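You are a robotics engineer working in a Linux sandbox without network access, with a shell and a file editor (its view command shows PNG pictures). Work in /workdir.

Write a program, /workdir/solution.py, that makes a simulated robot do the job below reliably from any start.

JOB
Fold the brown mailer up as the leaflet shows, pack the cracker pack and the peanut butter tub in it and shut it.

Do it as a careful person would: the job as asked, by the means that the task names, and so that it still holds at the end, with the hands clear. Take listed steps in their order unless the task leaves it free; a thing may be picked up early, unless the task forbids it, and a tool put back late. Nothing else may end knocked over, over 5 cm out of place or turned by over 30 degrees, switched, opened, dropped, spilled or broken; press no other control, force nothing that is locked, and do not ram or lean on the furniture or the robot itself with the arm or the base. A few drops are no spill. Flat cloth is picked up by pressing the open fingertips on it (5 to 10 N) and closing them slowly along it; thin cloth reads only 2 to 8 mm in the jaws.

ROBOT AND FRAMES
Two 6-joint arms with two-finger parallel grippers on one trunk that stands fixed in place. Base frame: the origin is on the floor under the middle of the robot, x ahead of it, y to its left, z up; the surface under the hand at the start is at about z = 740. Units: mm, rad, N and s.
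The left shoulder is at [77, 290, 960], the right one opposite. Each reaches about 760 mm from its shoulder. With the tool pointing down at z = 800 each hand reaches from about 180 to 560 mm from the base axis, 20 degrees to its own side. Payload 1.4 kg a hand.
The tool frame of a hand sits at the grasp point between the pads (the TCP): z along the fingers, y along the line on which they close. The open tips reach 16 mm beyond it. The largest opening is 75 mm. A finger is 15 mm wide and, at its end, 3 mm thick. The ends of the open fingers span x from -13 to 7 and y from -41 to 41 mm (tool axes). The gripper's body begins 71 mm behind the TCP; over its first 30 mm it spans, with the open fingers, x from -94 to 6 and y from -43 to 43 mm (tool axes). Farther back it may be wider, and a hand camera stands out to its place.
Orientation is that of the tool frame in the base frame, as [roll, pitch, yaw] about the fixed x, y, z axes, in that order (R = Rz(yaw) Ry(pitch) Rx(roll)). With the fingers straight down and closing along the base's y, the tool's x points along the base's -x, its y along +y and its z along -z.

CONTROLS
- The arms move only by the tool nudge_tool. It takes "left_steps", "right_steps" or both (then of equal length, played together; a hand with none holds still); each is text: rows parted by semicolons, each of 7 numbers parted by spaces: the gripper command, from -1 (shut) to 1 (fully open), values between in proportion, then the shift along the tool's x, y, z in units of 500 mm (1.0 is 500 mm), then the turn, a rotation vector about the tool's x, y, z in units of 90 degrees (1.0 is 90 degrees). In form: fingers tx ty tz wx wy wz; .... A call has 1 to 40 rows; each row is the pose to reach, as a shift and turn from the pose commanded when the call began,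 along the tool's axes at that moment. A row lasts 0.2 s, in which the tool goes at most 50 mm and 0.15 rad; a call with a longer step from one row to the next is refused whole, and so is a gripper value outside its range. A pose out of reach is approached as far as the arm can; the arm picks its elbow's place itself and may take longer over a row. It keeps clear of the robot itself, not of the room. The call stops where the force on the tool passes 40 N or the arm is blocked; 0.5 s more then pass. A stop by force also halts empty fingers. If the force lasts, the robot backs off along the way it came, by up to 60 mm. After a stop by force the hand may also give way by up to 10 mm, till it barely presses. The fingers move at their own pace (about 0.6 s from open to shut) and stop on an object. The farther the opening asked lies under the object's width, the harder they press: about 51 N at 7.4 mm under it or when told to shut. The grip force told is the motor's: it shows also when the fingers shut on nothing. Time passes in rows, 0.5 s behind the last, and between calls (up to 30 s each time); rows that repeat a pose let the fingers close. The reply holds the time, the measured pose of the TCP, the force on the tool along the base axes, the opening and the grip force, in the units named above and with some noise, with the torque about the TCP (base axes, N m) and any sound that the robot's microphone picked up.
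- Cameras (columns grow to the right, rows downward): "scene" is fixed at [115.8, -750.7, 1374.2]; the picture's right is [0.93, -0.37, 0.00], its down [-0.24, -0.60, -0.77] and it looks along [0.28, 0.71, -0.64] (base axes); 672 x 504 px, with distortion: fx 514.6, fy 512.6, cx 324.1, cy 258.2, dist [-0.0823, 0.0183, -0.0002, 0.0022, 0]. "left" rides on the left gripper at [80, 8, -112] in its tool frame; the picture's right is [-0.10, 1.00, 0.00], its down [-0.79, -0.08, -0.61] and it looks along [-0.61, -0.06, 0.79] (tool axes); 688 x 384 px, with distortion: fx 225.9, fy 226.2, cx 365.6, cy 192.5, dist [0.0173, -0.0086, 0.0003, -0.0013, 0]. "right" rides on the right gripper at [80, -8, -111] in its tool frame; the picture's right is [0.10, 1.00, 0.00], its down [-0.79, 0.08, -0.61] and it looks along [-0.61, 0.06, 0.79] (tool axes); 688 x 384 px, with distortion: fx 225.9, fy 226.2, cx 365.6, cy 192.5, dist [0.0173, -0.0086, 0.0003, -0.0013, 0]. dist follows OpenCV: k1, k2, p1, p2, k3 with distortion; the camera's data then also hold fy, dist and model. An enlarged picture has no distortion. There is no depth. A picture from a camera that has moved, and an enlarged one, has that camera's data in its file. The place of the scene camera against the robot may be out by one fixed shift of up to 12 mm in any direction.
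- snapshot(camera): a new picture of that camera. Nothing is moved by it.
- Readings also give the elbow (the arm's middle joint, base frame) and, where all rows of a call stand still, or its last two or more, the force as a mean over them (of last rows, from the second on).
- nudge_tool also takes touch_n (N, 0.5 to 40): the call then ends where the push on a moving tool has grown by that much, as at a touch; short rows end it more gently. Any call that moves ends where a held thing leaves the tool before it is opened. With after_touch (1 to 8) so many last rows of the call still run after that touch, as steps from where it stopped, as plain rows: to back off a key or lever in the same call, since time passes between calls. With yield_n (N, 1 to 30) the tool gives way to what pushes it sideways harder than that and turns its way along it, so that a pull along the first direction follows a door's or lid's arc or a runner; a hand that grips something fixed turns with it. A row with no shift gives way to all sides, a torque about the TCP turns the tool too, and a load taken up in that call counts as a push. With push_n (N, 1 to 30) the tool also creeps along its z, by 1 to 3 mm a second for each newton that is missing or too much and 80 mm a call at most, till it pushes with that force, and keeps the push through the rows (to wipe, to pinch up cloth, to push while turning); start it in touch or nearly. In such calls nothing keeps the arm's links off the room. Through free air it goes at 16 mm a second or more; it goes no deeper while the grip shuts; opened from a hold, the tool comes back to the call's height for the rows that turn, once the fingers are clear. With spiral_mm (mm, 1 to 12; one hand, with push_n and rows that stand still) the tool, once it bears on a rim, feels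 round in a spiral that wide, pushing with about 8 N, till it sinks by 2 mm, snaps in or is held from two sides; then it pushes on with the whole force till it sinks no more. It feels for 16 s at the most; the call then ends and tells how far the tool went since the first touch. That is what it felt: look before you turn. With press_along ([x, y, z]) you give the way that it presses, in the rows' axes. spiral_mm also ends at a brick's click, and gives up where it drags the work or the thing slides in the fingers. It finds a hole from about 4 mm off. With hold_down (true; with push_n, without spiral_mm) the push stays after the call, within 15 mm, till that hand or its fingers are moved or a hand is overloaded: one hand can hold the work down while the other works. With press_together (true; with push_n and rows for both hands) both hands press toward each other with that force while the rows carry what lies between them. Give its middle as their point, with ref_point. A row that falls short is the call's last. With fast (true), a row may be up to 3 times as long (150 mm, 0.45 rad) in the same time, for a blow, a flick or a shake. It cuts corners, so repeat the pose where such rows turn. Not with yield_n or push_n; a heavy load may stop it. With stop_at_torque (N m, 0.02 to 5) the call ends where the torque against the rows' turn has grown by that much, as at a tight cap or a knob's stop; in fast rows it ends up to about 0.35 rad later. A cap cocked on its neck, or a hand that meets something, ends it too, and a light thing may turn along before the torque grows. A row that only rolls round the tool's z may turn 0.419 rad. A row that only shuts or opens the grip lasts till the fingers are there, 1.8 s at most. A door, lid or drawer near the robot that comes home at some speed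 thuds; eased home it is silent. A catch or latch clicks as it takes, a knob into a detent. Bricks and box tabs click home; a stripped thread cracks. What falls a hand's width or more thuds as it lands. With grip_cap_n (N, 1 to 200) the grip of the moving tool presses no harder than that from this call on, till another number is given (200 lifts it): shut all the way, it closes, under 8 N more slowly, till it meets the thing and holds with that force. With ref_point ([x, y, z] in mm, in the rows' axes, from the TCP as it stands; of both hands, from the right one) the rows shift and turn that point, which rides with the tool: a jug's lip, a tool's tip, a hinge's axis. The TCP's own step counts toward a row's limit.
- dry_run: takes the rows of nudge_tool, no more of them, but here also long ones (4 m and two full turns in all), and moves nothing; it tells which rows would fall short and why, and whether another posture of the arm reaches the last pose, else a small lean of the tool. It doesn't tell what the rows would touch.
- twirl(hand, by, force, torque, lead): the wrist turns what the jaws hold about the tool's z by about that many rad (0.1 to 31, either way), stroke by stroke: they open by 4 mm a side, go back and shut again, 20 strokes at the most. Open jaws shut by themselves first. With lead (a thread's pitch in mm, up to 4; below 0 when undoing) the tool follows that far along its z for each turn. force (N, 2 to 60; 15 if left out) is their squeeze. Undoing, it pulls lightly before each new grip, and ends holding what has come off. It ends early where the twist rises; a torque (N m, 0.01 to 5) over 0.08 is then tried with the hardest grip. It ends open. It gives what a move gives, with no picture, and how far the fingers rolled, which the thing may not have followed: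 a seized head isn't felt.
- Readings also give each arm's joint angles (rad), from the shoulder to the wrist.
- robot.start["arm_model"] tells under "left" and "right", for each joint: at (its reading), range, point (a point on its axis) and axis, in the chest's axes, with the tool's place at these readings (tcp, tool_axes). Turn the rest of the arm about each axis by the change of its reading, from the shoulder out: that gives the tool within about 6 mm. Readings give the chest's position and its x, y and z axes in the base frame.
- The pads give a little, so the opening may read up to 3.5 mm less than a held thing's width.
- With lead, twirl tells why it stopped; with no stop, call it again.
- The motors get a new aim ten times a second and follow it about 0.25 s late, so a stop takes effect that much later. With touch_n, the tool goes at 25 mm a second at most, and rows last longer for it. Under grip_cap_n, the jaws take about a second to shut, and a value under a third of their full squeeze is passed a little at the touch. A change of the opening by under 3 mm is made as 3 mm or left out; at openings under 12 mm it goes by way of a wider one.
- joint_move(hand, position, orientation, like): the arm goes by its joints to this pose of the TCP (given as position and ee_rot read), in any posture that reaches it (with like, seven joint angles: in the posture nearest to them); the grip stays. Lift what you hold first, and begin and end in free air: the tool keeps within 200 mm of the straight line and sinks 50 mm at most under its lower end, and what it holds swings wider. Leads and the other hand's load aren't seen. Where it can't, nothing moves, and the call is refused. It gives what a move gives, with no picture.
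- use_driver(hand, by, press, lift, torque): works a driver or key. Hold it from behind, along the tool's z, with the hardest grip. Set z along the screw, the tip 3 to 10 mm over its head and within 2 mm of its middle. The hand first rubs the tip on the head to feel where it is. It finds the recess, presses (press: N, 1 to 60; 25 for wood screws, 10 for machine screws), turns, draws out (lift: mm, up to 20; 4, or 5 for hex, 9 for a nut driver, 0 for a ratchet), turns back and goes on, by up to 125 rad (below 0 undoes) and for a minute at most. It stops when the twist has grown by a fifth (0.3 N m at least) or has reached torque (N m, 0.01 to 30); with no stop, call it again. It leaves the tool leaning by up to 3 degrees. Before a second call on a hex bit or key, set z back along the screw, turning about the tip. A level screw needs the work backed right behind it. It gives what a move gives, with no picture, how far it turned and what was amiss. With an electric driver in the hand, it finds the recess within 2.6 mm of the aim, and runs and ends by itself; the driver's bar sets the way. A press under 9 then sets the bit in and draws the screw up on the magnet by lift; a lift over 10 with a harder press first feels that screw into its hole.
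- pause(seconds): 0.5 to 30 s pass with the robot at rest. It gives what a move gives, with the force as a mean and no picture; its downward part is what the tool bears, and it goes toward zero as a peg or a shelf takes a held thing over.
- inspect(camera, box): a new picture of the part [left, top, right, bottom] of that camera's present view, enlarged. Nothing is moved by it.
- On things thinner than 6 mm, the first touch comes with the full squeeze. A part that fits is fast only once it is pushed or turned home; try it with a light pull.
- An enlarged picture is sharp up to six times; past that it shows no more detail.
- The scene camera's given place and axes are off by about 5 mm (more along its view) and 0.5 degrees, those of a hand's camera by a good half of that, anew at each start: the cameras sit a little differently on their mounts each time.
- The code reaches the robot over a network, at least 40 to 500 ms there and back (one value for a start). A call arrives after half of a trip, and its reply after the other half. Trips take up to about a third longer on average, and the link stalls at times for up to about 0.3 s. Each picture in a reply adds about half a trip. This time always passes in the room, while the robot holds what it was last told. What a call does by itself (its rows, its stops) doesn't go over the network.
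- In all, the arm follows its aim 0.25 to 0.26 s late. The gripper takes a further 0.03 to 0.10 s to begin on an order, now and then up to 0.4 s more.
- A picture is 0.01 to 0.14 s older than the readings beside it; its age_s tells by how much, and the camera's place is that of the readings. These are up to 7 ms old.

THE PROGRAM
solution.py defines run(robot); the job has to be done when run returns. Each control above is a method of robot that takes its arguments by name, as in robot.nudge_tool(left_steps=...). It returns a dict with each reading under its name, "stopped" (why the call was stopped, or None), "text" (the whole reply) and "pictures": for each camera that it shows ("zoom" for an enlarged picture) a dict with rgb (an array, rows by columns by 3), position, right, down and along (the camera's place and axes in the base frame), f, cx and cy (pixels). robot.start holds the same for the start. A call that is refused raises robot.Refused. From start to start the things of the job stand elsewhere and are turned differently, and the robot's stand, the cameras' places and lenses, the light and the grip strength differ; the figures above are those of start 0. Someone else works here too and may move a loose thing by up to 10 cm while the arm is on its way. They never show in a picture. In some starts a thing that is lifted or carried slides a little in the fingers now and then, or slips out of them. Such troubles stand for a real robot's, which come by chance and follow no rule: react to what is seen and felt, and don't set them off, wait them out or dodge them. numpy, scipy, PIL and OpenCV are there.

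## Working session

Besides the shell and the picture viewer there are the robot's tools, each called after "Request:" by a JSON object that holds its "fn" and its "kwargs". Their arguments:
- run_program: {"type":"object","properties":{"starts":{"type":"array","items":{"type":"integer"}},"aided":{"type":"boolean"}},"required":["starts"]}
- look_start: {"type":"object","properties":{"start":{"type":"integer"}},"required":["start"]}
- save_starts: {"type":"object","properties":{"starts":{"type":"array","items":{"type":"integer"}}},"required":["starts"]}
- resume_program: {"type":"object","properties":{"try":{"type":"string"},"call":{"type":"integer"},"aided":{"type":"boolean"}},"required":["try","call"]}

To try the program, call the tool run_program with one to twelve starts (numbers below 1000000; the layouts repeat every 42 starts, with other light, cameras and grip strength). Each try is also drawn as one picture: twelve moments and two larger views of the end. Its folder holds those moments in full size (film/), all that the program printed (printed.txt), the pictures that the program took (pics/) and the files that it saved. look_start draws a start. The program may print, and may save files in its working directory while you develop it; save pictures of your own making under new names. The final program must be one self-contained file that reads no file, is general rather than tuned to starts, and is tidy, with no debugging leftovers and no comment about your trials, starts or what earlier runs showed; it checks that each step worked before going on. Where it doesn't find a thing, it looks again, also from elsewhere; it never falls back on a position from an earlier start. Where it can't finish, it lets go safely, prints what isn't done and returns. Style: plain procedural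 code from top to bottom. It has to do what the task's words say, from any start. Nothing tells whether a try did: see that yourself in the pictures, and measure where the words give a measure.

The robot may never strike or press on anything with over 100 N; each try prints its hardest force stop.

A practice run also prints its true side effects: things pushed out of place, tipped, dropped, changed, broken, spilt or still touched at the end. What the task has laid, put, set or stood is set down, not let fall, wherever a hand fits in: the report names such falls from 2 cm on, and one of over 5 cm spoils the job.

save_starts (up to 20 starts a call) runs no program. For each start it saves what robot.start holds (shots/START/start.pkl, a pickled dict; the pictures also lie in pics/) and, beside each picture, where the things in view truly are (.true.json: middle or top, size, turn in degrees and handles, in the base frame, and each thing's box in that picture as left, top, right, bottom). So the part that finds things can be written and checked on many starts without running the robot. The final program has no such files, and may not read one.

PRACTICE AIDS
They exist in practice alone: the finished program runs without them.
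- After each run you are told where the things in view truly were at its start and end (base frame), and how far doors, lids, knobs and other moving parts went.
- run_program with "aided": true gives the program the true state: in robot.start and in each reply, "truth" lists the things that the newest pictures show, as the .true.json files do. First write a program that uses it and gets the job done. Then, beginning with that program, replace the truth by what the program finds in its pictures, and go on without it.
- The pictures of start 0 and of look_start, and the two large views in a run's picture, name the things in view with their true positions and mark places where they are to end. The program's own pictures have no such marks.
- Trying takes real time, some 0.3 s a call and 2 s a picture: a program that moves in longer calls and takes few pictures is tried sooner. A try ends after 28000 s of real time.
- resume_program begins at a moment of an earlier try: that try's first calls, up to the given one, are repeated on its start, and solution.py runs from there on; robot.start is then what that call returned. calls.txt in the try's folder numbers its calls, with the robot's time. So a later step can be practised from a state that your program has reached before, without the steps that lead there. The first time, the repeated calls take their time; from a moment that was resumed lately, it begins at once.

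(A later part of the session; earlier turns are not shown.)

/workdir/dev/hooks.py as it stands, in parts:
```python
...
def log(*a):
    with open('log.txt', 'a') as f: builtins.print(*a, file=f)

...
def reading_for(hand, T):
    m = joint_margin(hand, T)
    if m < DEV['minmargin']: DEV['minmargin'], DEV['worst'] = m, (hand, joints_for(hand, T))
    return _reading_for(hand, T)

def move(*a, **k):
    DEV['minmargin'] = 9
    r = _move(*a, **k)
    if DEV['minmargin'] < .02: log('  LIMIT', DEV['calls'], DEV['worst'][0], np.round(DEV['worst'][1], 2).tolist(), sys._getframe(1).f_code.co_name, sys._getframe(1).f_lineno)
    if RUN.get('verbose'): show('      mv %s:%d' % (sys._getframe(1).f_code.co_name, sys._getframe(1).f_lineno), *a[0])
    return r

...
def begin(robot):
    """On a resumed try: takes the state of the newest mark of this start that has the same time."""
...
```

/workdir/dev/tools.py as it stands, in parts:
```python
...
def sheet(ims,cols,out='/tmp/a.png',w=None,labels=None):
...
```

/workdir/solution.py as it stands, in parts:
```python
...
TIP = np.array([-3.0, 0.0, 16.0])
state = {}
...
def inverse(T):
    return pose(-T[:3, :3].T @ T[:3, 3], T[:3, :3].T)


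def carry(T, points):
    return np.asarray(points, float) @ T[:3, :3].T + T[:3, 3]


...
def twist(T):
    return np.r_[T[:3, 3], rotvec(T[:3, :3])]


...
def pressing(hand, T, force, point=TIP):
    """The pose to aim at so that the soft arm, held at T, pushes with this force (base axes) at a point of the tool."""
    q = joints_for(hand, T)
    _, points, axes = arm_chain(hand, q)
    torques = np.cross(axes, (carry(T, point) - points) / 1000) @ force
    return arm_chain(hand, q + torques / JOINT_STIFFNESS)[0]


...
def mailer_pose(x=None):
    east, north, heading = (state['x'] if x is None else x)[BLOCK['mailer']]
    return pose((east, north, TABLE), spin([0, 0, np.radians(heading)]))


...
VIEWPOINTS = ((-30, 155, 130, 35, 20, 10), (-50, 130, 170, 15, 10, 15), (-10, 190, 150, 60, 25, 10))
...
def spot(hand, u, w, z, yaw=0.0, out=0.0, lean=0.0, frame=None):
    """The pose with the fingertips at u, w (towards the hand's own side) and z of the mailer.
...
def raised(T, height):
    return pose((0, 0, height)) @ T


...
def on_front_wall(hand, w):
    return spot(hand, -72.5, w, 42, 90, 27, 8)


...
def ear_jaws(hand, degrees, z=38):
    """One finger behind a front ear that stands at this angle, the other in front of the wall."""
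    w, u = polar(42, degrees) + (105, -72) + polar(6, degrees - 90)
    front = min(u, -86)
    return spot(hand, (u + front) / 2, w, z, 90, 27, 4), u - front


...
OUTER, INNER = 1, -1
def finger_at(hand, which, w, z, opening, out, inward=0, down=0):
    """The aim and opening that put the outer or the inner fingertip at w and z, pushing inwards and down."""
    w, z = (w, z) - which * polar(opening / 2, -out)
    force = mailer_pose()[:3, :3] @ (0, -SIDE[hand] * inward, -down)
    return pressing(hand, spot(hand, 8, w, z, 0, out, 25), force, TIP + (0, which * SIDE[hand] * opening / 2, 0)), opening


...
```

Request:
{"fn": "run_program", "kwargs": {"starts": [0,8,18,6], "aided": true}}

```text
start 0: the program ran to its end; ended at 442 s after 232 calls; force stops 0; side effects: none; picture: runs/071_start0/film.png
truly, at the start (base frame, mm): brown mailer middle [274.0, -44.0, 741.0], turned -91.0 degrees; cracker pack middle [374.0, -379.0, 749.0], turned 118.0 degrees; brown mailer inside top [278.0, -44.0, 743.0], turned -91.0 degrees; peanut butter tub middle [359.0, 306.0, 752.0], turned -111.0 degrees; brown mailer right back ear middle [371.0, -181.0, 741.0], turned to 0.0 degrees (shut 90.0, open 0.0); brown mailer left wall top middle [278.0, 137.0, 741.0], turned to 0.0 degrees (shut 90.0, open 0.0); brown mailer left outer wall middle [277.0, 99.0, 741.0], turned to 0.0 degrees (shut 90.0, open 0.0); brown mailer left inner wall middle [278.0, 175.0, 741.0], turned to 0.0 degrees (shut 90.0, open 0.0); brown mailer left back ear middle [376.0, 89.0, 741.0], turned to 0.0 degrees (shut 90.0, open 0.0); brown mailer right outer wall middle [271.0, -187.0, 741.0], turned to 0.0 degrees (shut 90.0, open 0.0); brown mailer right wall top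 middle [270.0, -224.0, 741.0], turned to 0.0 degrees (shut 90.0, open 0.0); brown mailer right lid wing middle [473.0, -171.0, 741.0], turned to 0.0 degrees (shut 90.0, open 0.0); brown mailer right inner wall middle [270.0, -262.0, 741.0], turned to 0.0 degrees (shut 90.0, open 0.0); brown mailer back wall middle [375.0, -46.0, 741.0], turned to -0.0 degrees (shut 90.0, open 0.0); brown mailer left front ear middle [177.0, 93.0, 741.0], turned to -0.0 degrees (shut 90.0, open 0.0); brown mailer lid middle [474.0, -48.0, 741.0], turned to 0.0 degrees (shut 90.0, open 0.0)
truly, at the end (base frame, mm): brown mailer middle [339.0, -33.0, 742.0], turned -87.0 degrees; cracker pack middle [374.0, -379.0, 749.0], turned 118.0 degrees; brown mailer inside top [343.0, -33.0, 743.0], turned -87.0 degrees; peanut butter tub middle [421.0, 358.0, 752.0], turned -112.0 degrees; brown mailer right inner wall middle [350.0, -251.0, 742.0], turned to -0.1 degrees (shut 90.0, open 0.0); brown mailer right wall top middle [348.0, -214.0, 742.0], turned to 0.3 degrees (shut 90.0, open 0.0); brown mailer left inner wall middle [327.0, 185.0, 742.0], turned to -0.1 degrees (shut 90.0, open 0.0); brown mailer right outer wall middle [346.0, -176.0, 742.0], turned to 0.0 degrees (shut 90.0, open 0.0); brown mailer right front ear middle [246.0, -173.0, 742.0], turned to 0.3 degrees (shut 90.0, open 0.0); brown mailer left wall top middle [329.0, 147.0, 742.0], turned to 0.1 degrees (shut 90.0, open 0.0); brown mailer right back ear middle [421.0, -134.0, 785.0], turned to 88.5 degrees (shut 90.0, open 0.0); brown mailer left outer wall middle [331.0, 110.0, 741.0], turned to -0.0 degrees (shut 90.0, open 0.0); brown mailer left front ear middle [232.0, 96.0, 742.0], turned to 0.4 degrees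 (shut 90.0, open 0.0); brown mailer left back ear middle [410.0, 75.0, 785.0], turned to 91.4 degrees (shut 90.0, open 0.0); brown mailer right lid wing middle [524.0, -146.0, 817.0], turned to 0.1 degrees (shut 90.0, open 0.0); brown mailer left lid wing middle [510.0, 99.0, 817.0], turned to 0.0 degrees (shut 90.0, open 0.0)
truly, parts that move: brown mailer right back ear turns from 90 (shut) to 0 (open) degrees: 0 at the start, 0 to 153 on the way, 88.5 at the end; brown mailer left wall top turns from 90 (shut) to 0 (open) degrees: 0 at the start, 0 to 0.3 on the way, 0.1 at the end; brown mailer left outer wall turns from 90 (shut) to 0 (open) degrees: 0 at the start, 0 to 0.5 on the way, -0 at the end; brown mailer left inner wall turns from 90 (shut) to 0 (open) degrees: 0 at the start, -0.1 to 0 on the way, -0.1 at the end; brown mailer left back ear turns from 90 (shut) to 0 (open) degrees: 0 at the start, 0 to 135.8 on the way, 91.4 at the end; brown mailer right outer wall turns from 90 (shut) to 0 (open) degrees: 0 at the start, 0 to 0.2 on the way, 0 at the end; brown mailer right wall top turns from 90 (shut) to 0 (open) degrees: 0 at the start, 0 to 0.6 on the way, 0.3 at the end; brown mailer right lid wing turns from 90 (shut) to 0 (open) degrees: 0 at the start, 0 to 0.1 on the way, 0.1 at the end
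Not done: the front panel could not be lifted

start 8: the program ran to its end; ended at 346 s after 146 calls; force stops 1, the hardest at 40 N; side effects: none; picture: runs/071_start8/film.png
truly, at the start (base frame, mm): brown mailer middle [440.0, -165.0, 741.0], turned -127.0 degrees; cracker pack middle [516.0, -529.0, 749.0], turned -79.0 degrees; brown mailer inside top [443.0, -167.0, 743.0], turned -127.0 degrees; peanut butter tub middle [531.0, 210.0, 752.0], turned -53.0 degrees; brown mailer right front ear middle [279.0, -212.0, 741.0], turned to -0.0 degrees (shut 90.0, open 0.0); brown mailer right outer wall middle [354.0, -278.0, 741.0], turned to 0.0 degrees (shut 90.0, open 0.0); brown mailer right wall top middle [331.0, -308.0, 741.0], turned to 0.0 degrees (shut 90.0, open 0.0); brown mailer right inner wall middle [308.0, -338.0, 741.0], turned to 0.0 degrees (shut 90.0, open 0.0); brown mailer front wall middle [360.0, -104.0, 741.0], turned to 0.0 degrees (shut 90.0, open 0.0); brown mailer right back ear middle [438.0, -332.0, 741.0], turned to 0.0 degrees (shut 90.0, open 0.0); brown mailer back wall middle [521.0, -226.0, 741.0], turned to -0.0 degrees (shut 90.0, open 0.0); brown mailer right lid wing middle [526.0, -384.0, 741.0], turned to 0.0 degrees (shut 90.0, open 0.0); brown mailer left front ear middle [443.0, 3.0, 741.0], turned to -0.0 degrees (shut 90.0, open 0.0); brown mailer left outer wall middle [527.0, -51.0, 741.0], turned to 0.0 degrees (shut 90.0, open 0.0); brown mailer lid middle [600.0, -286.0, 741.0], turned to 0.0 degrees (shut 90.0, open 0.0); brown mailer left back ear middle [601.0, -117.0, 741.0], turned to 0.0 degrees (shut 90.0, open 0.0)
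truly, at the end (base frame, mm): brown mailer middle [416.0, -20.0, 742.0], turned -93.0 degrees; cracker pack middle [516.0, -529.0, 749.0], turned -79.0 degrees; brown mailer inside top [420.0, -20.0, 743.0], turned -93.0 degrees; peanut butter tub middle [432.0, 355.0, 752.0], turned -53.0 degrees; brown mailer right inner wall middle [404.0, -238.0, 742.0], turned to -0.0 degrees (shut 90.0, open 0.0); brown mailer left inner wall middle [429.0, 198.0, 742.0], turned to -0.0 degrees (shut 90.0, open 0.0); brown mailer right wall top middle [406.0, -201.0, 742.0], turned to 0.2 degrees (shut 90.0, open 0.0); brown mailer right front ear middle [309.0, -149.0, 742.0], turned to 0.0 degrees (shut 90.0, open 0.0); brown mailer left wall top middle [427.0, 160.0, 742.0], turned to 0.3 degrees (shut 90.0, open 0.0); brown mailer left front ear middle [325.0, 120.0, 742.0], turned to 0.0 degrees (shut 90.0, open 0.0); brown mailer right outer wall middle [408.0, -163.0, 742.0], turned to 0.0 degrees (shut 90.0, open 0.0); brown mailer left outer wall middle [425.0, 123.0, 742.0], turned to -0.0 degrees (shut 90.0, open 0.0); brown mailer right back ear middle [510.0, -128.0, 771.0], turned to 95.8 degrees (shut 90.0, open 0.0); brown mailer left back ear middle [522.0, 77.0, 772.0], turned to 94.3 degrees (shut 90.0, open 0.0); brown mailer front wall middle [316.0, -14.0, 742.0], turned to 0.7 degrees (shut 90.0, open 0.0); brown mailer right lid wing middle [610.0, -155.0, 742.0], turned to 0.1 degrees (shut 90.0, open 0.0)
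truly, parts that move: brown mailer right front ear turns from 90 (shut) to 0 (open) degrees: -0 at the start, -0 to -0 on the way, 0 at the end; brown mailer right outer wall turns from 90 (shut) to 0 (open) degrees: 0 at the start, 0 to 0.3 on the way, 0 at the end; brown mailer right wall top turns from 90 (shut) to 0 (open) degrees: 0 at the start, 0 to 0.4 on the way, 0.2 at the end; brown mailer right inner wall turns from 90 (shut) to 0 (open) degrees: 0 at the start, 0 to 0 on the way, -0 at the end; brown mailer front wall turns from 90 (shut) to 0 (open) degrees: 0 at the start, 0 to 0.7 on the way, 0.7 at the end; brown mailer right back ear turns from 90 (shut) to 0 (open) degrees: 0 at the start, 0 to 172 on the way, 95.8 at the end; brown mailer back wall turns from 90 (shut) to 0 (open) degrees: -0 at the start, -0.1 to 0.1 on the way, -0 at the end; brown mailer right lid wing turns from 90 (shut) to 0 (open) degrees: 0 at the start, 0 to 0.1 on the way, 0.1 at the end
Not done: the front panel could not be lifted

start 18: the program ran to its end; ended at 769 s after 364 calls; force stops 0; side effects: none; picture: runs/071_start18/film.png
truly, at the start (base frame, mm): brown mailer middle [443.0, 67.0, 741.0], turned -51.0 degrees; cracker pack middle [488.0, -254.0, 749.0], turned 137.0 degrees; brown mailer inside top [446.0, 69.0, 743.0], turned -51.0 degrees; peanut butter tub middle [482.0, 360.0, 752.0], turned -60.0 degrees; brown mailer front wall middle [364.0, 3.0, 741.0], turned to 0.0 degrees (shut 90.0, open 0.0); brown mailer left front ear middle [280.0, 109.0, 741.0], turned to -0.0 degrees (shut 90.0, open 0.0); brown mailer left wall top middle [329.0, 207.0, 741.0], turned to 0.0 degrees (shut 90.0, open 0.0); brown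 mailer right front ear middle [450.0, -101.0, 741.0], turned to -0.0 degrees (shut 90.0, open 0.0); brown mailer left outer wall middle [353.0, 178.0, 741.0], turned to 0.0 degrees (shut 90.0, open 0.0); brown mailer left inner wall middle [306.0, 237.0, 741.0], turned to 0.0 degrees (shut 90.0, open 0.0); brown mailer left back ear middle [435.0, 234.0, 741.0], turned to 0.0 degrees (shut 90.0, open 0.0); brown mailer right outer wall middle [532.0, -45.0, 741.0], turned to 0.0 degrees (shut 90.0, open 0.0); brown mailer right wall top middle [556.0, -74.0, 741.0], turned to 0.0 degrees (shut 90.0, open 0.0); brown mailer back wall middle [521.0, 130.0, 741.0], turned to -0.0 degrees (shut 90.0, open 0.0); brown mailer right inner wall middle [580.0, -103.0, 741.0], turned to 0.0 degrees (shut 90.0, open 0.0); brown mailer left lid wing middle [522.0, 289.0, 741.0], turned to 0.0 degrees (shut 90.0, open 0.0)
truly, at the end (base frame, mm): brown mailer middle [380.0, 7.0, 741.0], turned -93.0 degrees; cracker pack middle [378.0, -17.0, 752.0], turned -93.0 degrees; brown mailer inside top [384.0, 7.0, 743.0], turned -93.0 degrees; peanut butter tub middle [385.0, 65.0, 755.0], turned -62.0 degrees; brown mailer right lid wing middle [418.0, -110.0, 876.0], turned to 48.0 degrees (shut 90.0, open 0.0); brown mailer left lid wing middle [430.0, 119.0, 876.0], turned to 48.6 degrees (shut 90.0, open 0.0); brown mailer left wall top middle [386.0, 112.0, 811.0], turned to 80.3 degrees (shut 90.0, open 0.0); brown mailer right wall top middle [374.0, -98.0, 811.0], turned to 80.2 degrees (shut 90.0, open 0.0); brown mailer left outer wall middle [386.0, 115.0, 776.0], turned to 89.7 degrees (shut 90.0, open 0.0); brown mailer right outer wall middle [374.0, -101.0, 776.0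], turned to 89.7 degrees (shut 90.0, open 0.0); brown mailer left inner wall middle [385.0, 108.0, 778.0], turned to 99.0 degrees (shut 90.0, open 0.0); brown mailer right inner wall middle [375.0, -94.0, 778.0], turned to 99.1 degrees (shut 90.0, open 0.0); brown mailer tuck flap middle [419.0, 5.0, 962.0], turned to 43.4 degrees (shut 90.0, open 0.0); brown mailer front wall middle [313.0, 10.0, 776.0], turned to 89.4 degrees (shut 90.0, open 0.0); brown mailer lid middle [444.0, 3.0, 875.0], turned to 1.6 degrees (shut 90.0, open 0.0); brown mailer back wall middle [446.0, 3.0, 776.0], turned to 90.3 degrees (shut 90.0, open 0.0)
truly, parts that move: brown mailer front wall turns from 90 (shut) to 0 (open) degrees: 0 at the start, 0 to 148.6 on the way, 89.4 at the end; brown mailer left front ear turns from 90 (shut) to 0 (open) degrees: -0 at the start, -41.5 to 162.9 on the way, 89.6 at the end; brown mailer left wall top turns from 90 (shut) to 0 (open) degrees: 0 at the start, 0 to 98.3 on the way, 80.3 at the end; brown mailer right front ear turns from 90 (shut) to 0 (open) degrees: -0 at the start, -41.5 to 167.4 on the way, 89.6 at the end; brown mailer left outer wall turns from 90 (shut) to 0 (open) degrees: 0 at the start, 0 to 90.4 on the way, 89.7 at the end; brown mailer left inner wall turns from 90 (shut) to 0 (open) degrees: 0 at the start, 0 to 111 on the way, 99 at the end; brown mailer left back ear turns from 90 (shut) to 0 (open) degrees: 0 at the start, 0 to 171.8 on the way, 89.6 at the end; brown mailer right outer wall turns from 90 (shut) to 0 (open) degrees: 0 at the start, 0 to 90.8 on the way, 89.7 at the end
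Not done: the lid's flap could not be bent

start 6: the program ran to its end; ended at 354 s after 166 calls; force stops 0; side effects: none; picture: runs/071_start6/film.png
truly, at the start (base frame, mm): brown mailer middle [390.0, 78.0, 741.0], turned -99.0 degrees; cracker pack middle [444.0, -242.0, 749.0], turned -5.0 degrees; brown mailer inside top [394.0, 77.0, 743.0], turned -99.0 degrees; peanut butter tub middle [437.0, 383.0, 752.0], turned -126.0 degrees; brown mailer right wall top middle [363.0, -101.0, 741.0], turned to 0.0 degrees (shut 90.0, open 0.0); brown mailer right inner wall middle [358.0, -138.0, 741.0], turned to 0.0 degrees (shut 90.0, open 0.0); brown mailer right outer wall middle [369.0, -63.0, 741.0], turned to 0.0 degrees (shut 90.0, open 0.0); brown mailer right front ear middle [272.0, -41.0, 741.0], turned to -0.0 degrees (shut 90.0, open 0.0); brown mailer right back ear middle [469.0, -70.0, 741.0], turned to 0.0 degrees (shut 90.0, open 0.0); brown mailer front wall middle [291.0, 93.0, 741.0], turned to 0.0 degrees (shut 90.0, open 0.0); brown mailer back wall middle [490.0, 63.0, 741.0], turned to -0.0 degrees (shut 90.0, open 0.0); brown mailer right lid wing middle [571.0, -74.0, 741.0], turned to 0.0 degrees (shut 90.0, open 0.0); brown mailer lid middle [589.0, 48.0, 741.0], turned to 0.0 degrees (shut 90.0, open 0.0); brown mailer left front ear middle [312.0, 226.0, 741.0], turned to -0.0 degrees (shut 90.0, open 0.0); brown mailer left outer wall middle [412.0, 219.0, 741.0], turned to 0.0 degrees (shut 90.0, open 0.0); brown mailer left inner wall middle [423.0, 294.0, 741.0], turned to 0.0 degrees (shut 90.0, open 0.0)
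truly, at the end (base frame, mm): brown mailer middle [348.0, -16.0, 742.0], turned -88.0 degrees; cracker pack middle [425.0, -391.0, 749.0], turned 93.0 degrees; brown mailer inside top [352.0, -16.0, 743.0], turned -88.0 degrees; peanut butter tub middle [437.0, 383.0, 752.0], turned -126.0 degrees; brown mailer right inner wall middle [354.0, -234.0, 742.0], turned to -0.1 degrees (shut 90.0, open 0.0); brown mailer right wall top middle [353.0, -197.0, 742.0], turned to 0.3 degrees (shut 90.0, open 0.0); brown mailer left inner wall middle [341.0, 202.0, 742.0], turned to -0.1 degrees (shut 90.0, open 0.0); brown mailer right outer wall middle [352.0, -159.0, 742.0], turned to 0.0 degrees (shut 90.0, open 0.0); brown mailer right front ear middle [252.0, -154.0, 742.0], turned to 0.2 degrees (shut 90.0, open 0.0); brown mailer left wall top middle [342.0, 165.0, 742.0], turned to 0.1 degrees (shut 90.0, open 0.0); brown mailer left outer wall middle [343.0, 127.0, 742.0], turned to 0.0 degrees (shut 90.0, open 0.0); brown mailer left front ear middle [244.0, 116.0, 742.0], turned to 0.0 degrees (shut 90.0, open 0.0); brown mailer right back ear middle [450.0, -116.0, 772.0], turned to 93.9 degrees (shut 90.0, open 0.0); brown mailer left back ear middle [444.0, 91.0, 772.0], turned to 91.7 degrees (shut 90.0, open 0.0); orange t-shirt middle [365.0, -628.0, 768.0], its own corners (two of the hem, then the upper outer ends) [[367.0, -584.0, 742.0], [355.0, -654.0, 741.0], [431.0, -605.0, 751.0], [395.0, -554.0, 741.0]], the middle of its top edge [399.0, -572.0, 754.0], 19% lying open; brown mailer front wall middle [247.0, -19.0, 742.0], turned to 0.0 degrees (shut 90.0, open 0.0)
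truly, parts that move: brown mailer right wall top turns from 90 (shut) to 0 (open) degrees: 0 at the start, 0 to 0.4 on the way, 0.3 at the end; brown mailer right inner wall turns from 90 (shut) to 0 (open) degrees: 0 at the start, -0.1 to 0 on the way, -0.1 at the end; brown mailer right outer wall turns from 90 (shut) to 0 (open) degrees: 0 at the start, 0 to 0.6 on the way, 0 at the end; brown mailer right front ear turns from 90 (shut) to 0 (open) degrees: -0 at the start, -0 to 0.2 on the way, 0.2 at the end; brown mailer right back ear turns from 90 (shut) to 0 (open) degrees: 0 at the start, 0 to 167.3 on the way, 93.9 at the end; brown mailer front wall turns from 90 (shut) to 0 (open) degrees: 0 at the start, 0 to 0.4 on the way, 0 at the end; brown mailer back wall turns from 90 (shut) to 0 (open) degrees: -0 at the start, -0.1 to 0.1 on the way, -0 at the end; brown mailer right lid wing turns from 90 (shut) to 0 (open) degrees: 0 at the start, 0 to 0.1 on the way, 0.1 at the end
Not done: the front panel could not be lifted
```

```bash
cd /workdir; cat > dev/lg.sh <<'E'
#!/bin/bash
# dev/lg.sh RUN_start [from-pattern] : log without the plain good looks
f=$(ls -d /workdir/runs/$1*/log.txt | head -1)
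awk -v p="${2:-.}" '$0~p{s=1} s' $f | grep -v -E '^    (good|look).* ok \[0\.[5-9][0-9]?(, [0-9.]+)*\] [0-9]+s err \[[^]]*\] *$' | cut -c1-${3:-170} | sed 's/  */ /g'
E
chmod +x dev/lg.sh; dev/lg.sh 071_start18 slide_; echo; dev/lg.sh 071_start0 'slide_' | head -50
```

```text
 slide_mailer c28 box [415 5 4] 
 slide_mailer c39 box [412 3 3] 
== square_blank t=86 c45 box [412 3 3] 
 prise left left back ear c54 box [412 3 3] lbe=19
 look c57 lr ok [0.6] 1s err [-5.2 -1.1 -0.1] lbe=20(19)
 push_over left c65 box [412 3 3] lbe=96
 look c69 lr ok [0.6] 1s err [-5.5 -1.1 -0.2] lbe=97(96)
== fold_back_ear left t=148 c69 box [412 3 3] lbe=96
 prise right right back ear c78 box [411 3 2] rbe=21
 look c81 lr ok [0.62] 1s err [-5. -1. 0.5] rbe=21(21)
 push_over right c89 box [411 3 2] rbe=95
 look c93 lr ok [0.62] 1s err [-5.1 -0.7 0.5] rbe=95(95)
== fold_back_ear right t=212 c93 box [411 3 2] lbe=96 rbe=95
== make_room_in_front t=212 c93 box [411 3 2] lbe=96 rbe=95
 prise right front c101 box [409 3 2] F=19
 look c104 lr ok [0.66] 1s err [-4.8 -1.4 0.4] F=19(19)
 push_over right c115 box [413 2 4] F=93 lfe=-42 rfe=-42
 look c119 lr ok [0.7] 1s err [-4.9 -1.3 0.4] F=94(93) lfe=-41(-42) rfe=-42(-42)
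== fold_front_wall t=284 c119 box [413 2 4] F=93 lfe=-42 lbe=96 rfe=-42 rbe=95
 slide_mailer c124 box [379 2 2] 
 hold_front_wall right c131 box [383 -2 -2] F=82 rfe=-40
 look c140 lr ok [0.72] 1s err [-6.1 -0.8 0. ] F=81(82) lfe=91(90)
== fold_front_ear left t=328 c140 box [382 -1 -1] F=82 lfe=90 lbe=95 rfe=-40 rbe=95
 hold_front_wall left c144 box [386 4 3] 
 look c153 lr ok [0.74] 1s err [-6. -0.6 0.2] F=81(82) rfe=94(93)
== fold_front_ear right t=360 c153 box [385 3 2] F=82 lfe=90 lbe=95 rfe=93 rbe=95
 shut_on_card lr -> True c159 box [385 3 2] lbe=90 rbe=90
 take_back_ears lr -> True c159 box [385 3 2] 
 turn_back_wall lr c160 box [379 2 0] B=51
 leave_back_ears l c163 box [379 2 -1] 
 look c165 l ok [0.76] 1s err [-5.8 -1.4 0.8] L=-3(0) F=78(82) B=53(51)
 shut_on_card l -> True c169 box [379 2 0] 
 take_back_ears l -> True c169 box [379 2 0] 
 leave_back_ears r c172 box [378 2 0] 
 turn_back_wall l c174 box [378 2 0] B=84
 look c176 r ok [0.76] 1s err [-4.8 -0.4 -0.5] B=83(84)
 turn_back_wall l c177 box [378 2 0] B=86
 look c179 r ok [0.76] 0s err [-5.1 0.2 -0.4] B=86(86)
== hold_back_wall t=407 c179 box [378 2 0] F=82 B=86 lfe=90 lbe=90 rfe=93 rbe=89
 raise_side right c184 box [377 3 -1] rbe=91 ro=90 rt=9 ri=7
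 break_top_crease right c187 box [372 7 -4] F=84 lbe=93 rfe=95 rbe=103 rt=42 ri=3
 STOP 189 roll_inner_wall<roll_side in row 37 (right hand): the held thing left the tool; the commanded pose
 roll_inner_wall right c190 box [376 6 -2] F=86 lbe=92 rfe=90 rbe=90 rt=69 ri=110
 SOUND 213 heard: click, click
 seat_tabs right -> True c213 box [376 5 -2] F=88 rt=80 ri=100
 leave_side_wall right c216 box [376 5 -2] 
== roll_side right t=499 c216 box [376 5 -2] F=88 B=87 lfe=90 lbe=92 rfe=90 rbe=90 ro=90 rt=80 ri=99
 look c219 r ok [0.73] 0s err [-4.3 -0.6 -0.3] F=80(88)!!
 hold_side_wall right c223 box [376 5 -2] 
 leave_back_ears l c226 box [376 5 -2] 
 look c229 l ok [0.72] 1s err [-5.3 -0.6 0.7] F=79(88)!! lfe=86(90)
== change_holder t=520 c229 box [376 5 -2] F=88 B=88 lfe=90 lbe=91 rfe=90 rbe=90 ro=90 rt=80 ri=100
 raise_side left c234 box [376 5 -2] lo=90 lt=10 li=8
 break_top_crease left c237 box [376 5 -1] lo=88 lt=52 li=2
 STOP 239 roll_inner_wall<roll_side in row 37 (left hand): the held thing left the tool; the commanded pose 
 roll_inner_wall left c240 box [377 4 -2] lo=90 lt=76 li=94
 SOUND 247 heard: click, click
 seat_tabs left -> True c247 box [377 4 -2] lt=80 li=100
 leave_side_wall left c250 box [377 4 -2] 
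== roll_side left t=580 c250 box [377 4 -2] F=88 B=88 lfe=90 lbe=90 lo=90 lt=80 li=99 rfe=90 rbe=90 ro=90 rt=81 ri=100
== leave_side_wall right t=586 c253 box [377 4 -2] F=88 B=88 lfe=90 lbe=90 lo=90 lt=80 li=99 rfe=90 rbe=90 ro=90 rt=80 ri=99
 look c258 lr ok [0.74] 1s err [-6.5 -1.1 0.4] F=78(88)!! lfe=84(90)!!
== measure t=590 c258 box [377 4 -2] F=88 B=88 lfe=90 lbe=90 lo=90 lt=80 li=99 rfe=90 rbe=90 ro=90 rt=80 ri=99
 good c261 cracke pick_up<pack_good [-4.8 -4.2 0.9] true [ 420. -392. 749. -90.]
 pick_up cracker pack c266 box [377 4 -2] 
 look c268 r ok [0.61] 0s err [-6.2 -1. 0.4] F=79(89)!! lfe=84(90)!!
 good c269 cracke lay_in_tray<pack_good [-2.8 -5.4 -3.7] true [336. -19. 840. -92.]
 REACH 273 put_down<lay_in_tray right hand out of reach, approached as far as the arm can: row 3 (row 3: the arm would meet the other arm; short by 10.0 mm and 0.0 rad)
 put_down cracker pack -> True c273 box [375 4 -1] 
 lay_in_tray cracker pack -> True c274 box [375 4 -1] 
 good c276 cracke spot_in_tray<pack_good [-2.4 -1.9 0.2] true [374. -19. 752. -92.]
== pack_good cracker pack t=623 c277 box [375 4 -1] F=89 B=89 lfe=90 lbe=90 lo=90 lt=80 li=99 rfe=90 rbe=90 ro=90 rt=80 ri=99
 good c280 peanut pick_up<pack_good [-2.2 -0.2 0. ] true [482. 360. 752. -60.]
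 good c289 peanut pick_up<pack_good [-4.7 -3.3 0. ] true [414. 355. 752. -58.]
 good c291 peanut pick_up<pack_good [-2.4 -2.1 0. ] true [414. 355. 752. -58.]
 pick_up peanut butter tub c295 box [375 4 -1] 
 look c297 l ok [0.74] 0s err [-4.4 -0.8 -0.5] lfe=86(90)
 good c298 peanut lay_in_tray<pack_good [-3.6 1. 0. ] true [339. 64. 844. -60.]
 put_down peanut butter tub -> True c302 box [375 4 -1] 
 lay_in_tray peanut butter tub -> True c303 box [375 4 -1] 
 good c305 peanut spot_in_tray<pack_good [-3.8 -0.3 0. ] true [379. 62. 755. -60.]
== pack_good peanut butter tub t=669 c306 box [375 4 -1] F=89 B=89 lfe=90 lbe=90 lo=90 lt=80 li=99 rfe=90 rbe=90 ro=90 rt=80 ri=99
 look c310 lr ok [0.73] 0s err [-6.5 -1.1 -0.3] lfe=86(90) rfe=86(90)
== measure t=672 c310 box [375 4 -1] F=89 B=89 lfe=90 lbe=90 lo=90 lt=80 li=99 rfe=90 rbe=90 ro=90 rt=80 ri=99
 shut_on_card lr -> True c316 box [375 5 -2] 
 pinch -> True c316 box [375 5 -2] 
 look c323 lr ok [0.71] 1s err [-6.8 -2.1 -0. ] lfe=85(90) rfe=85(90) lw=53(49) rw=71(48)!!
== bend_wings t=695 c323 box [377 5 -2] F=89 B=89 lfe=90 lbe=90 lo=90 lt=80 li=99 lw=49 rfe=90 rbe=90 ro=90 rt=80 ri=99 rw=48
 shut_on_card r -> True c327 box [377 5 -2] 
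 pinch -> True c327 box [377 5 -2] 
 look c335 lr ok [0.73] 1s err [-7. -1.2 -0. ] T=0(43)!! lfe=84(90)!! rfe=86(90) rw=70(48)!!
 shut_on_card r -> False c341 box [381 8 -2] T=43
 pinch -> False c341 box [381 8 -2] 
 look c347 lr ok [0.73] 1s err [-6. -0.3 -0.3] T=0(43)!! lfe=84(90)!! rfe=85(90) rw=69(48)!!
 shut_on_card r -> False c352 box [380 8 -2] L=2
 pinch -> False c352 box [380 8 -2] 
 look c358 lr ok [0.73] 1s err [-6.6 -1.7 -0. ] T=0(43)!! lfe=85(90) rfe=85(90) rw=68(48)!!
>> Not done: the lid's flap could not be bent

 slide_mailer c29 box [278 -14 -1] 
 look c35 lr ok [0.46, 0.46, 0.46] 3s err [-4.2 1.5 -0.1] 
 slide_mailer c40 box [278 -14 -1] 
== square_blank t=72 c46 box [278 -14 -1] 
 prise left left back ear c55 box [277 -12 0] lbe=16
 look c58 lr ok [0.54, 0.54, 0.54] 4s err [-2.9 4.1 -0.5] lbe=17(16)
 push_over left c66 box [277 -12 0] lbe=92
 look c70 lr ok [0.55, 0.55, 0.55] 4s err [-2.5 4.6 -0.6] lbe=93(92)
== fold_back_ear left t=133 c70 box [277 -12 0] lbe=92
 prise right right back ear c80 box [276 -10 -1] rbe=18
 look c83 lr ok [0.56, 0.56, 0.56] 3s err [-2.6 4.7 0.1] rbe=17(18)
 push_over right c93 box [276 -10 -1] rbe=94
 look c97 lr ok [0.56, 0.56, 0.56] 4s err [-2.3 5.1 0.1] rbe=93(94)
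== fold_back_ear right t=200 c97 box [276 -10 -1] lbe=92 rbe=94
 shut_on_card lr -> True c102 box [276 -8 -1] lbe=90 rbe=89
 take_back_ears lr -> True c102 box [276 -8 -1] 
 turn_back_wall lr c103 box [369 -1 -2] B=60
 leave_back_ears l c106 box [369 -1 -2] 
 look c108 l ok [0.66] 1s err [-1.6 5.4 -0. ] L=-4(0) B=61(60)
 shut_on_card l -> True c112 box [369 -1 -2] 
 take_back_ears l -> True c112 box [369 -1 -2] 
 leave_back_ears r c115 box [369 -1 -2] 
 turn_back_wall l c117 box [369 -1 -2] B=85
 look c119 r ok [0.6] 1s err [ 0.4 5.1 -0. ] B=85(85)
 hold_back_wall c119 box [369 -1 -2] 
 leave_back_ears l c122 box [374 -1 -1] tilt 27 B=37
 look c125 lr BAD [0.21, 0.27, 0.19] 3s err [-4.6 5.1 -1. ] B=85(37)!!
 look c128 lr ok [0.21, 0.38, 0.38] 3s err [37.3 1.1 -0.9] B=49(37)!!
== make_room_in_front t=257 c128 box [374 -1 -1] tilt 27 B=37 lbe=91 rbe=88
 slide_mailer c133 box [340 0 2] lbe=92
 slide_mailer c141 box [352 -1 0] B=35
 slide_mailer c149 box [354 -2 -1] 
 REACH 157 prise<prise_up right hand out of reach, approached as far as the arm can: row 11 (row 11: the arm would meet the robot's body; short by 4.0 mm and 0.017 rad)
 REACH 159 prise<prise_up right hand out of reach, approached as far as the arm can: row 3 (row 3: the arm would meet the robot's body; short by 8.0 mm and 0.035 rad)
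 REACH 161 prise<prise_up right hand out of reach, approached as far as the arm can: row 1 (row 1: the arm would meet the robot's body; short by 3.0 mm and 0.0 rad)
 prise right front c161 box [354 -1 -1] 
 look c165 lr ok [0.3, 0.63] 2s err [ 2. 2.7 -1. ] F=0(0)
 slide_mailer c170 box [362 -12 1] 
 REACH 177 prise<prise_up right hand out of reach, approached as far as the arm can: row 16 (row 16: the arm would meet the robot's body; short by 3.0 mm and 0.017 rad)
 REACH 179 prise<prise_up right hand out of reach, approached as far as the arm can: row 2 (row 2: the arm would meet the robot's body; short by 6.0 mm and 0.017 rad)
 prise right front c181 box [336 -35 4] 
 look c185 lr ok [0.3, 0.62] 2s err [ 3. 4. -0.3] F=1(0)
 slide_mailer c190 box [360 -13 1] 
 REACH 197 prise<prise_up right hand out of reach, approached as far as the arm can: row 15 (row 15: the arm would meet the robot's body; short by 4.0 mm and 0.017 rad)
 REACH 199 prise<prise_up right hand out of reach, approached as far as the arm can: row 2 (row 2: the arm would meet the robot's body; short by 5.0 mm and 0.017 rad)
 prise right front c201 box [337 -34 3] 
 look c205 lr ok [0.3, 0.62] 2s err [ 3.7 4.1 -0.3] F=1(0)
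 slide_mailer c210 box [360 -13 1] 
 REACH 218 prise<prise_up right hand out of reach, approached as far as the arm can: row 15 (row 15: the arm would meet the robot's body; short by 6.0 mm and 0.017 rad)
 REACH 220 prise<prise_up right hand out of reach, approached as far as the arm can: row 2 (row 2: the arm would meet the robot's body; short by 4.0 mm and 0.017 rad)
```

```bash
cd /workdir; dev/lg.sh 071_start8 slide_ | grep -v 'look.*lbe\|look.*rbe' | head -32; dev/lg.sh 071_start6 '== make_room' | head -12; awk '/^#9[3-9] |^#10[0-2] /{p=1} /^#103 /{p=0} p' runs/071_start8/texts.txt | grep -E '^#|right_(position|wrist_force|opening|grip|ee)|stopped' | cut -c1-100 | paste -sd' ' | sed 's/#/\n#/g; s/right_//g'
```

```text
 slide_mailer c28 box [418 -15 -4] 
== square_blank t=76 c40 box [418 -15 -4] 
 prise left left back ear c50 box [419 -13 -4] lbe=20
 push_over left c62 box [419 -13 -4] lbe=95
== fold_back_ear left t=142 c66 box [418 -13 -4] lbe=95
 prise right right back ear c74 box [418 -15 -4] rbe=21
 push_over right c85 box [418 -15 -4] rbe=96
== fold_back_ear right t=207 c89 box [418 -15 -4] lbe=94 rbe=96
== make_room_in_front t=207 c89 box [418 -15 -4] lbe=94 rbe=96
 prise right front c98 box [416 -15 -4] 
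 look c101 lr ok [0.62] 1s err [-9.9 11. 1.6] F=1(0)
 prise right front c110 box [414 -16 -4] 
 look c113 lr ok [0.63] 1s err [-10.1 11.5 1.5] F=1(0)
 prise right front c122 box [412 -16 -4] 
 look c125 lr ok [0.64] 1s err [-10.5 10.7 1.5] F=2(0)
 STOP 130 set_grip<prise in row 1 (right hand): the force on the tool passed its limit at 40 N (t
 prise right front c135 box [416 -20 -3] 
 look c140 lr ok [0.62] 0s err [-10.2 10.9 0.9] F=2(1)
>> Not done: the front panel could not be lifted
== make_room_in_front t=196 c88 box [361 9 1] lbe=92 rbe=95
 REACH 92 prise<prise_up right hand out of reach, approached as far as the arm can: row 17 (row 17: the arm would meet the robot's body; short by 5.0 mm and 0.017 rad)
 REACH 94 prise<prise_up right hand out of reach, approached as far as the arm can: row 1 (row 1: the arm would meet the robot's body; short by 4.0 mm and 0.017 rad)
 prise right front c96 box [342 -7 2] 
 look c100 lr ok [0.62] 1s err [ 6.2 -2.4 -1.2] F=1(0)
 slide_mailer c105 box [361 0 1] 
 REACH 112 prise<prise_up right hand out of reach, approached as far as the arm can: row 16 (row 16: the arm would meet the robot's body; short by 6.0 mm and 0.017 rad)
 REACH 114 prise<prise_up right hand out of reach, approached as far as the arm can: row 1 (row 1: the arm would meet the robot's body; short by 4.0 mm and 0.017 rad)
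 prise right front c116 box [341 -20 2] 
 look c120 lr ok [0.32, 0.61] 2s err [ 5.5 -2.8 -1.2] F=1(0)
 slide_mailer c125 box [365 0 1] 
 REACH 132 prise<prise_up right hand out of reach, approached as far as the arm can: row 18 (row 18: the arm would meet the robot's body; short by 8.0 mm and 0.035 rad)

#93 nudge_tool settle<prise position: [313.8, -52.3, 765.3] ee_rot: [-3.077, 0.457, -1.632] wrist_force: [-0.2, 0.0, 0.7] opening: 74.6 grip_force: 0.1 
#94 nudge_tool prise<prise_up position: [310.3, -54.5, 756.4] ee_rot: [-3.096, 0.445, -1.642] wrist_force: [0.3, 0.3, 18.2] opening: 74.4 grip_force: 0.0 
#95 nudge_tool set_grip<prise position: [311.1, -55.1, 756.4] ee_rot: [-3.096, 0.443, -1.644] wrist_force: [0.5, 0.0, 17.9] opening: 69.1 grip_force: 7.3 
#96 nudge_tool prise<prise_up position: [337.0, -63.0, 769.2] ee_rot: [2.316, 0.267, -1.953] wrist_force: [-3.6, -0.2, 15.7] opening: 49.7 grip_force: 0.1 
#97 nudge_tool set_grip<prise position: [331.2, -62.4, 778.5] ee_rot: [2.271, 0.248, -1.984] wrist_force: [1.1, 0.2, 15.8] opening: 73.4 grip_force: 0.1 
#98 nudge_tool prise<prise_up position: [313.9, -51.4, 857.9] ee_rot: [-3.087, 0.459, -1.637] wrist_force: [3.9, 1.4, -2.1] opening: 74.8 grip_force: 0.1 
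#99 nudge_tool stand_back<measure position: [373.2, -173.1, 885.6] ee_rot: [2.98, 0.332, -2.646] wrist_force: [-1.0, 0.1, -0.5] opening: 0.0 grip_force: 38.5 
#100 snapshot take_view<look 
#101 snapshot take_view<look 
#102 nudge_tool prise<prise_up position: [314.4, -50.7, 850.5] ee_rot: [-3.079, 0.466, -1.639] wrist_force: [0.5, 0.5, 1.4] opening: 75.0 grip_force: 0.1
```

```bash
cd /workdir; cat > dev/x_body.py <<'E'
def run(robot):
    begin(robot)
    state['x'][66:] = (372, 0, 0)
    move({'left': (spot('left', 0, 300, 190, 30), 0), 'right': (spot('right', -40, 80, 60, 90, 10), 75)})
    def prise_aim(w, out):
        A = spot('right', -101, w, 2, 90, out, 2.2)
        thumb = min((TIP + (0, 39, 0), TIP - (0, 39, 0)), key=lambda p: np.linalg.norm(carry(inverse(mailer_pose()) @ A, p)[:2]))
        return pressing('right', A, (0, 0, -18), 0.35 * thumb + 0.65 * TIP), 75
    cases = {'prise w%d o%d' % (w, o): (lambda w=w, o=o: prise_aim(w, o)) for w in (50, 75) for o in (0, 10, 28)}
    cases['prise above'] = lambda: (spot('right', -101, 60, 92, 90, 10, 2.2), 75)
    cases['push start'] = lambda: (spot('right', 35 - 142, 65, 5, 90, 25), 70)
    cases['push above'] = lambda: (spot('right', 35 - 142, 65, 95, 90, 25), 70)
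    cases['wait'] = lambda: (spot('right', -100, 90, 110, 90, 20), 0)
    cases['hold front'] = lambda: (pressing('right', on_front_wall('right', 63), (0, 0, -10)), 0)
    cases['hold above'] = lambda: (raised(on_front_wall('right', 63), 60), 40)
    cases['ear -64'] = lambda: ear_jaws('right', -64, 38)
    cases['ear -64 high'] = lambda: ear_jaws('right', -64, 100)
    cases['roll'] = lambda: finger_at('right', OUTER, 268, 5, 75, 40)
    cases['view'] = lambda: (spot('right', *VIEWPOINTS[0]), 0)
    for name, f in cases.items():
        rows = []
        xs = np.arange(400, 280, -5)
        for x in xs:
            state['x'][66] = x
            T, o = f()
            rows.append(' '.join('%.5f' % n for n in np.r_[o / 37.5 - 1, twist(inverse(state['command']['right']) @ reading_for('right', T)) / np.repeat([500, np.pi / 2], 3)]))
        t = state['robot'].dry_run(right_steps='; '.join(rows))['text']
        m = re.search(r'rows? (\d+)', t)
        log(name, xs[int(m[1]) - 1] if m else None, t[t.find('row'):][:110].replace('\n', ' '))
E
cat src/*.py dev/hooks.py dev/x_body.py > solution.py
```

```text
(no output)
```

Request:
{"fn": "run_program", "kwargs": {"starts": [6]}}

```text
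start 6: the program ran to its end; ended at 8 s after 17 calls; force stops 0; side effects: none; picture: runs/072_start6/film.png
truly, at the start (base frame, mm): brown mailer middle [390.0, 78.0, 741.0], turned -99.0 degrees; cracker pack middle [444.0, -242.0, 749.0], turned -5.0 degrees; brown mailer inside top [394.0, 77.0, 743.0], turned -99.0 degrees; peanut butter tub middle [437.0, 383.0, 752.0], turned -126.0 degrees; brown mailer right wall top middle [363.0, -101.0, 741.0], turned to 0.0 degrees (shut 90.0, open 0.0); brown mailer right inner wall middle [358.0, -138.0, 741.0], turned to 0.0 degrees (shut 90.0, open 0.0); brown mailer right outer wall middle [369.0, -63.0, 741.0], turned to 0.0 degrees (shut 90.0, open 0.0); brown mailer right front ear middle [272.0, -41.0, 741.0], turned to -0.0 degrees (shut 90.0, open 0.0); brown mailer right back ear middle [469.0, -70.0, 741.0], turned to 0.0 degrees (shut 90.0, open 0.0); brown mailer front wall middle [291.0, 93.0, 741.0], turned to 0.0 degrees (shut 90.0, open 0.0); brown mailer back wall middle [490.0, 63.0, 741.0], turned to -0.0 degrees (shut 90.0, open 0.0); brown mailer right lid wing middle [571.0, -74.0, 741.0], turned to 0.0 degrees (shut 90.0, open 0.0); brown mailer lid middle [589.0, 48.0, 741.0], turned to 0.0 degrees (shut 90.0, open 0.0); brown mailer left front ear middle [312.0, 226.0, 741.0], turned to -0.0 degrees (shut 90.0, open 0.0); brown mailer left outer wall middle [412.0, 219.0, 741.0], turned to 0.0 degrees (shut 90.0, open 0.0); brown mailer left inner wall middle [423.0, 294.0, 741.0], turned to 0.0 degrees (shut 90.0, open 0.0)
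truly, at the end (base frame, mm): brown mailer middle [390.0, 78.0, 741.0], turned -99.0 degrees; cracker pack middle [444.0, -242.0, 749.0], turned -5.0 degrees; brown mailer inside top [394.0, 77.0, 743.0], turned -99.0 degrees; peanut butter tub middle [437.0, 383.0, 752.0], turned -126.0 degrees; brown mailer right wall top middle [363.0, -101.0, 741.0], turned to 0.0 degrees (shut 90.0, open 0.0); brown mailer right outer wall middle [369.0, -63.0, 741.0], turned to 0.0 degrees (shut 90.0, open 0.0); brown mailer right inner wall middle [358.0, -138.0, 741.0], turned to 0.0 degrees (shut 90.0, open 0.0); brown mailer right front ear middle [272.0, -41.0, 741.0], turned to -0.0 degrees (shut 90.0, open 0.0); brown mailer right back ear middle [469.0, -70.0, 741.0], turned to 0.0 degrees (shut 90.0, open 0.0); brown mailer front wall middle [291.0, 93.0, 741.0], turned to 0.0 degrees (shut 90.0, open 0.0); brown mailer left inner wall middle [423.0, 294.0, 741.0], turned to 0.0 degrees (shut 90.0, open 0.0); brown mailer left wall top middle [417.0, 257.0, 741.0], turned to 0.0 degrees (shut 90.0, open 0.0); brown mailer back wall middle [490.0, 63.0, 741.0], turned to -0.0 degrees (shut 90.0, open 0.0); brown mailer left outer wall middle [412.0, 219.0, 741.0], turned to 0.0 degrees (shut 90.0, open 0.0); brown mailer left front ear middle [312.0, 226.0, 741.0], turned to -0.0 degrees (shut 90.0, open 0.0); brown mailer right lid wing middle [571.0, -74.0, 741.0], turned to 0.0 degrees (shut 90.0, open 0.0)
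truly, parts that move: brown mailer right wall top turns from 90 (shut) to 0 (open) degrees: 0 at the start, 0 to 0 on the way, 0 at the end; brown mailer right inner wall turns from 90 (shut) to 0 (open) degrees: 0 at the start, 0 to 0 on the way, 0 at the end; brown mailer right outer wall turns from 90 (shut) to 0 (open) degrees: 0 at the start, 0 to 0 on the way, 0 at the end; brown mailer right front ear turns from 90 (shut) to 0 (open) degrees: -0 at the start, -0 to -0 on the way, -0 at the end; brown mailer right back ear turns from 90 (shut) to 0 (open) degrees: 0 at the start, 0 to 0 on the way, 0 at the end; brown mailer front wall turns from 90 (shut) to 0 (open) degrees: 0 at the start, 0 to 0 on the way, 0 at the end; brown mailer back wall turns from 90 (shut) to 0 (open) degrees: -0 at the start, -0 to -0 on the way, -0 at the end; brown mailer right lid wing turns from 90 (shut) to 0 (open) degrees: 0 at the start, 0 to 0 on the way, 0 at the end
```

```bash
cd /workdir; cat runs/072_start6/log.txt | cut -c1-170
```

```text
  REACH 2  right hand would fall short: row 13, 14, 15, 16, 17, 18, 19, 20, 21, 22, 23, 24 (row 13: the arm would meet the robot's body; short by 3.0 mm and 0.0 rad; no c
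prise w50 o0 340 row 13, 14, 15, 16, 17, 18, 19, 20, 21, 22, 23, 24 (row 13: the arm would meet the robot's body; short by 3.0 
  REACH 3  right hand would fall short: row 12, 13, 14, 15, 16, 17, 18, 19, 20, 21, 22, 23, 24 (row 12: the arm would meet the robot's body; short by 6.0 mm and 0.0 rad; 
prise w50 o10 345 row 12, 13, 14, 15, 16, 17, 18, 19, 20, 21, 22, 23, 24 (row 12: the arm would meet the robot's body; short by 
  REACH 4  right hand would fall short: row 9, 10, 11, 12, 13, 14, 15, 16, 17, 18, 19, 20, 21, 22, 23, 24 (row 9: the arm would meet the robot's body; short by 5.0 mm and
prise w50 o28 360 row 9, 10, 11, 12, 13, 14, 15, 16, 17, 18, 19, 20, 21, 22, 23, 24 (row 9: the arm would meet the robot's body;
  REACH 5  right hand would fall short: row 13, 14, 15, 16, 17, 18, 19, 20, 21, 22, 23, 24 (row 13: the arm would meet the robot's body; short by 3.0 mm and 0.0 rad; no c
prise w75 o0 340 row 13, 14, 15, 16, 17, 18, 19, 20, 21, 22, 23, 24 (row 13: the arm would meet the robot's body; short by 3.0 
  REACH 6  right hand would fall short: row 12, 13, 14, 15, 16, 17, 18, 19, 20, 21, 22, 23, 24 (row 12: the arm would meet the robot's body; short by 6.0 mm and 0.0 rad; 
prise w75 o10 345 row 12, 13, 14, 15, 16, 17, 18, 19, 20, 21, 22, 23, 24 (row 12: the arm would meet the robot's body; short by 
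  REACH 7  right hand would fall short: row 9, 10, 11, 12, 13, 14, 15, 16, 17, 18, 19, 20, 21, 22, 23, 24 (row 9: the arm would meet the robot's body; short by 6.0 mm and
prise w75 o28 360 row 9, 10, 11, 12, 13, 14, 15, 16, 17, 18, 19, 20, 21, 22, 23, 24 (row 9: the arm would meet the robot's body;
  REACH 8  right hand would fall short: row 20, 21, 22, 23, 24 (row 20: the arm would meet the robot's body; short by 4.0 mm and 0.0 rad; no clear posture reaches the las
prise above 305 row 20, 21, 22, 23, 24 (row 20: the arm would meet the robot's body; short by 4.0 mm and 0.0 rad; no clear pos
  REACH 9  right hand would fall short: row 16, 17, 18, 19, 20, 21, 22, 23, 24 (row 16: the arm would meet the robot's body; short by 7.0 mm and 0.0 rad; no clear posture
push start 325 row 16, 17, 18, 19, 20, 21, 22, 23, 24 (row 16: the arm would meet the robot's body; short by 7.0 mm and 0.0 r
  REACH 10  right hand would fall short: row 19, 20, 21, 22, 23, 24 (row 19: the arm would meet the robot's body; short by 3.0 mm and 0.0 rad; no clear posture reaches th
push above 310 row 19, 20, 21, 22, 23, 24 (row 19: the arm would meet the robot's body; short by 3.0 mm and 0.0 rad; no clear
  REACH 11  right hand would fall short: row 21, 22, 23, 24 (row 21: the arm would meet the robot's body; short by 3.0 mm and 0.0 rad; no clear posture reaches the last p
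wait 300 row 21, 22, 23, 24 (row 21: the arm would meet the robot's body; short by 3.0 mm and 0.0 rad; no clear posture
  REACH 12  right hand would fall short: row 17, 18, 19, 20, 21, 22, 23, 24 (row 17: the arm would meet the robot's body; short by 7.0 mm and 0.0 rad; no clear posture re
hold front 320 row 17, 18, 19, 20, 21, 22, 23, 24 (row 17: the arm would meet the robot's body; short by 7.0 mm and 0.0 rad; 
hold above None row is in reach
  REACH 14  right hand would fall short: row 14, 15, 16, 17, 18, 19, 20, 21, 22, 23, 24 (row 14: the arm would meet the robot's body; short by 7.0 mm and 0.0 rad; no clea
ear -64 335 row 14, 15, 16, 17, 18, 19, 20, 21, 22, 23, 24 (row 14: the arm would meet the robot's body; short by 7.0 mm a
  REACH 15  right hand would fall short: row 18, 19, 20, 21, 22, 23, 24 (row 18: the arm would meet the robot's body; short by 4.0 mm and 0.0 rad; no clear posture reache
ear -64 high 315 row 18, 19, 20, 21, 22, 23, 24 (row 18: the arm would meet the robot's body; short by 4.0 mm and 0.0 rad; no c
  REACH 16  right hand would fall short: row 21, 22, 23, 24 (row 21: the arm would meet the robot's body; short by 8.0 mm and 0.0 rad; no clear posture reaches the last p
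roll 300 row 21, 22, 23, 24 (row 21: the arm would meet the robot's body; short by 8.0 mm and 0.0 rad; no clear posture
view None row is in reach
```

```bash
cd /workdir; python3 - <<'E'
import sys; sys.path.insert(0,'/workdir/dev')
from tools import *
fs=['runs/071_start18/fit_%d.jpg'%c for c in (257,258,334,335)]
sheet([cv2.imread(f)[:,:,::-1] for f in fs],2)
E
```

```text
(no output)
```

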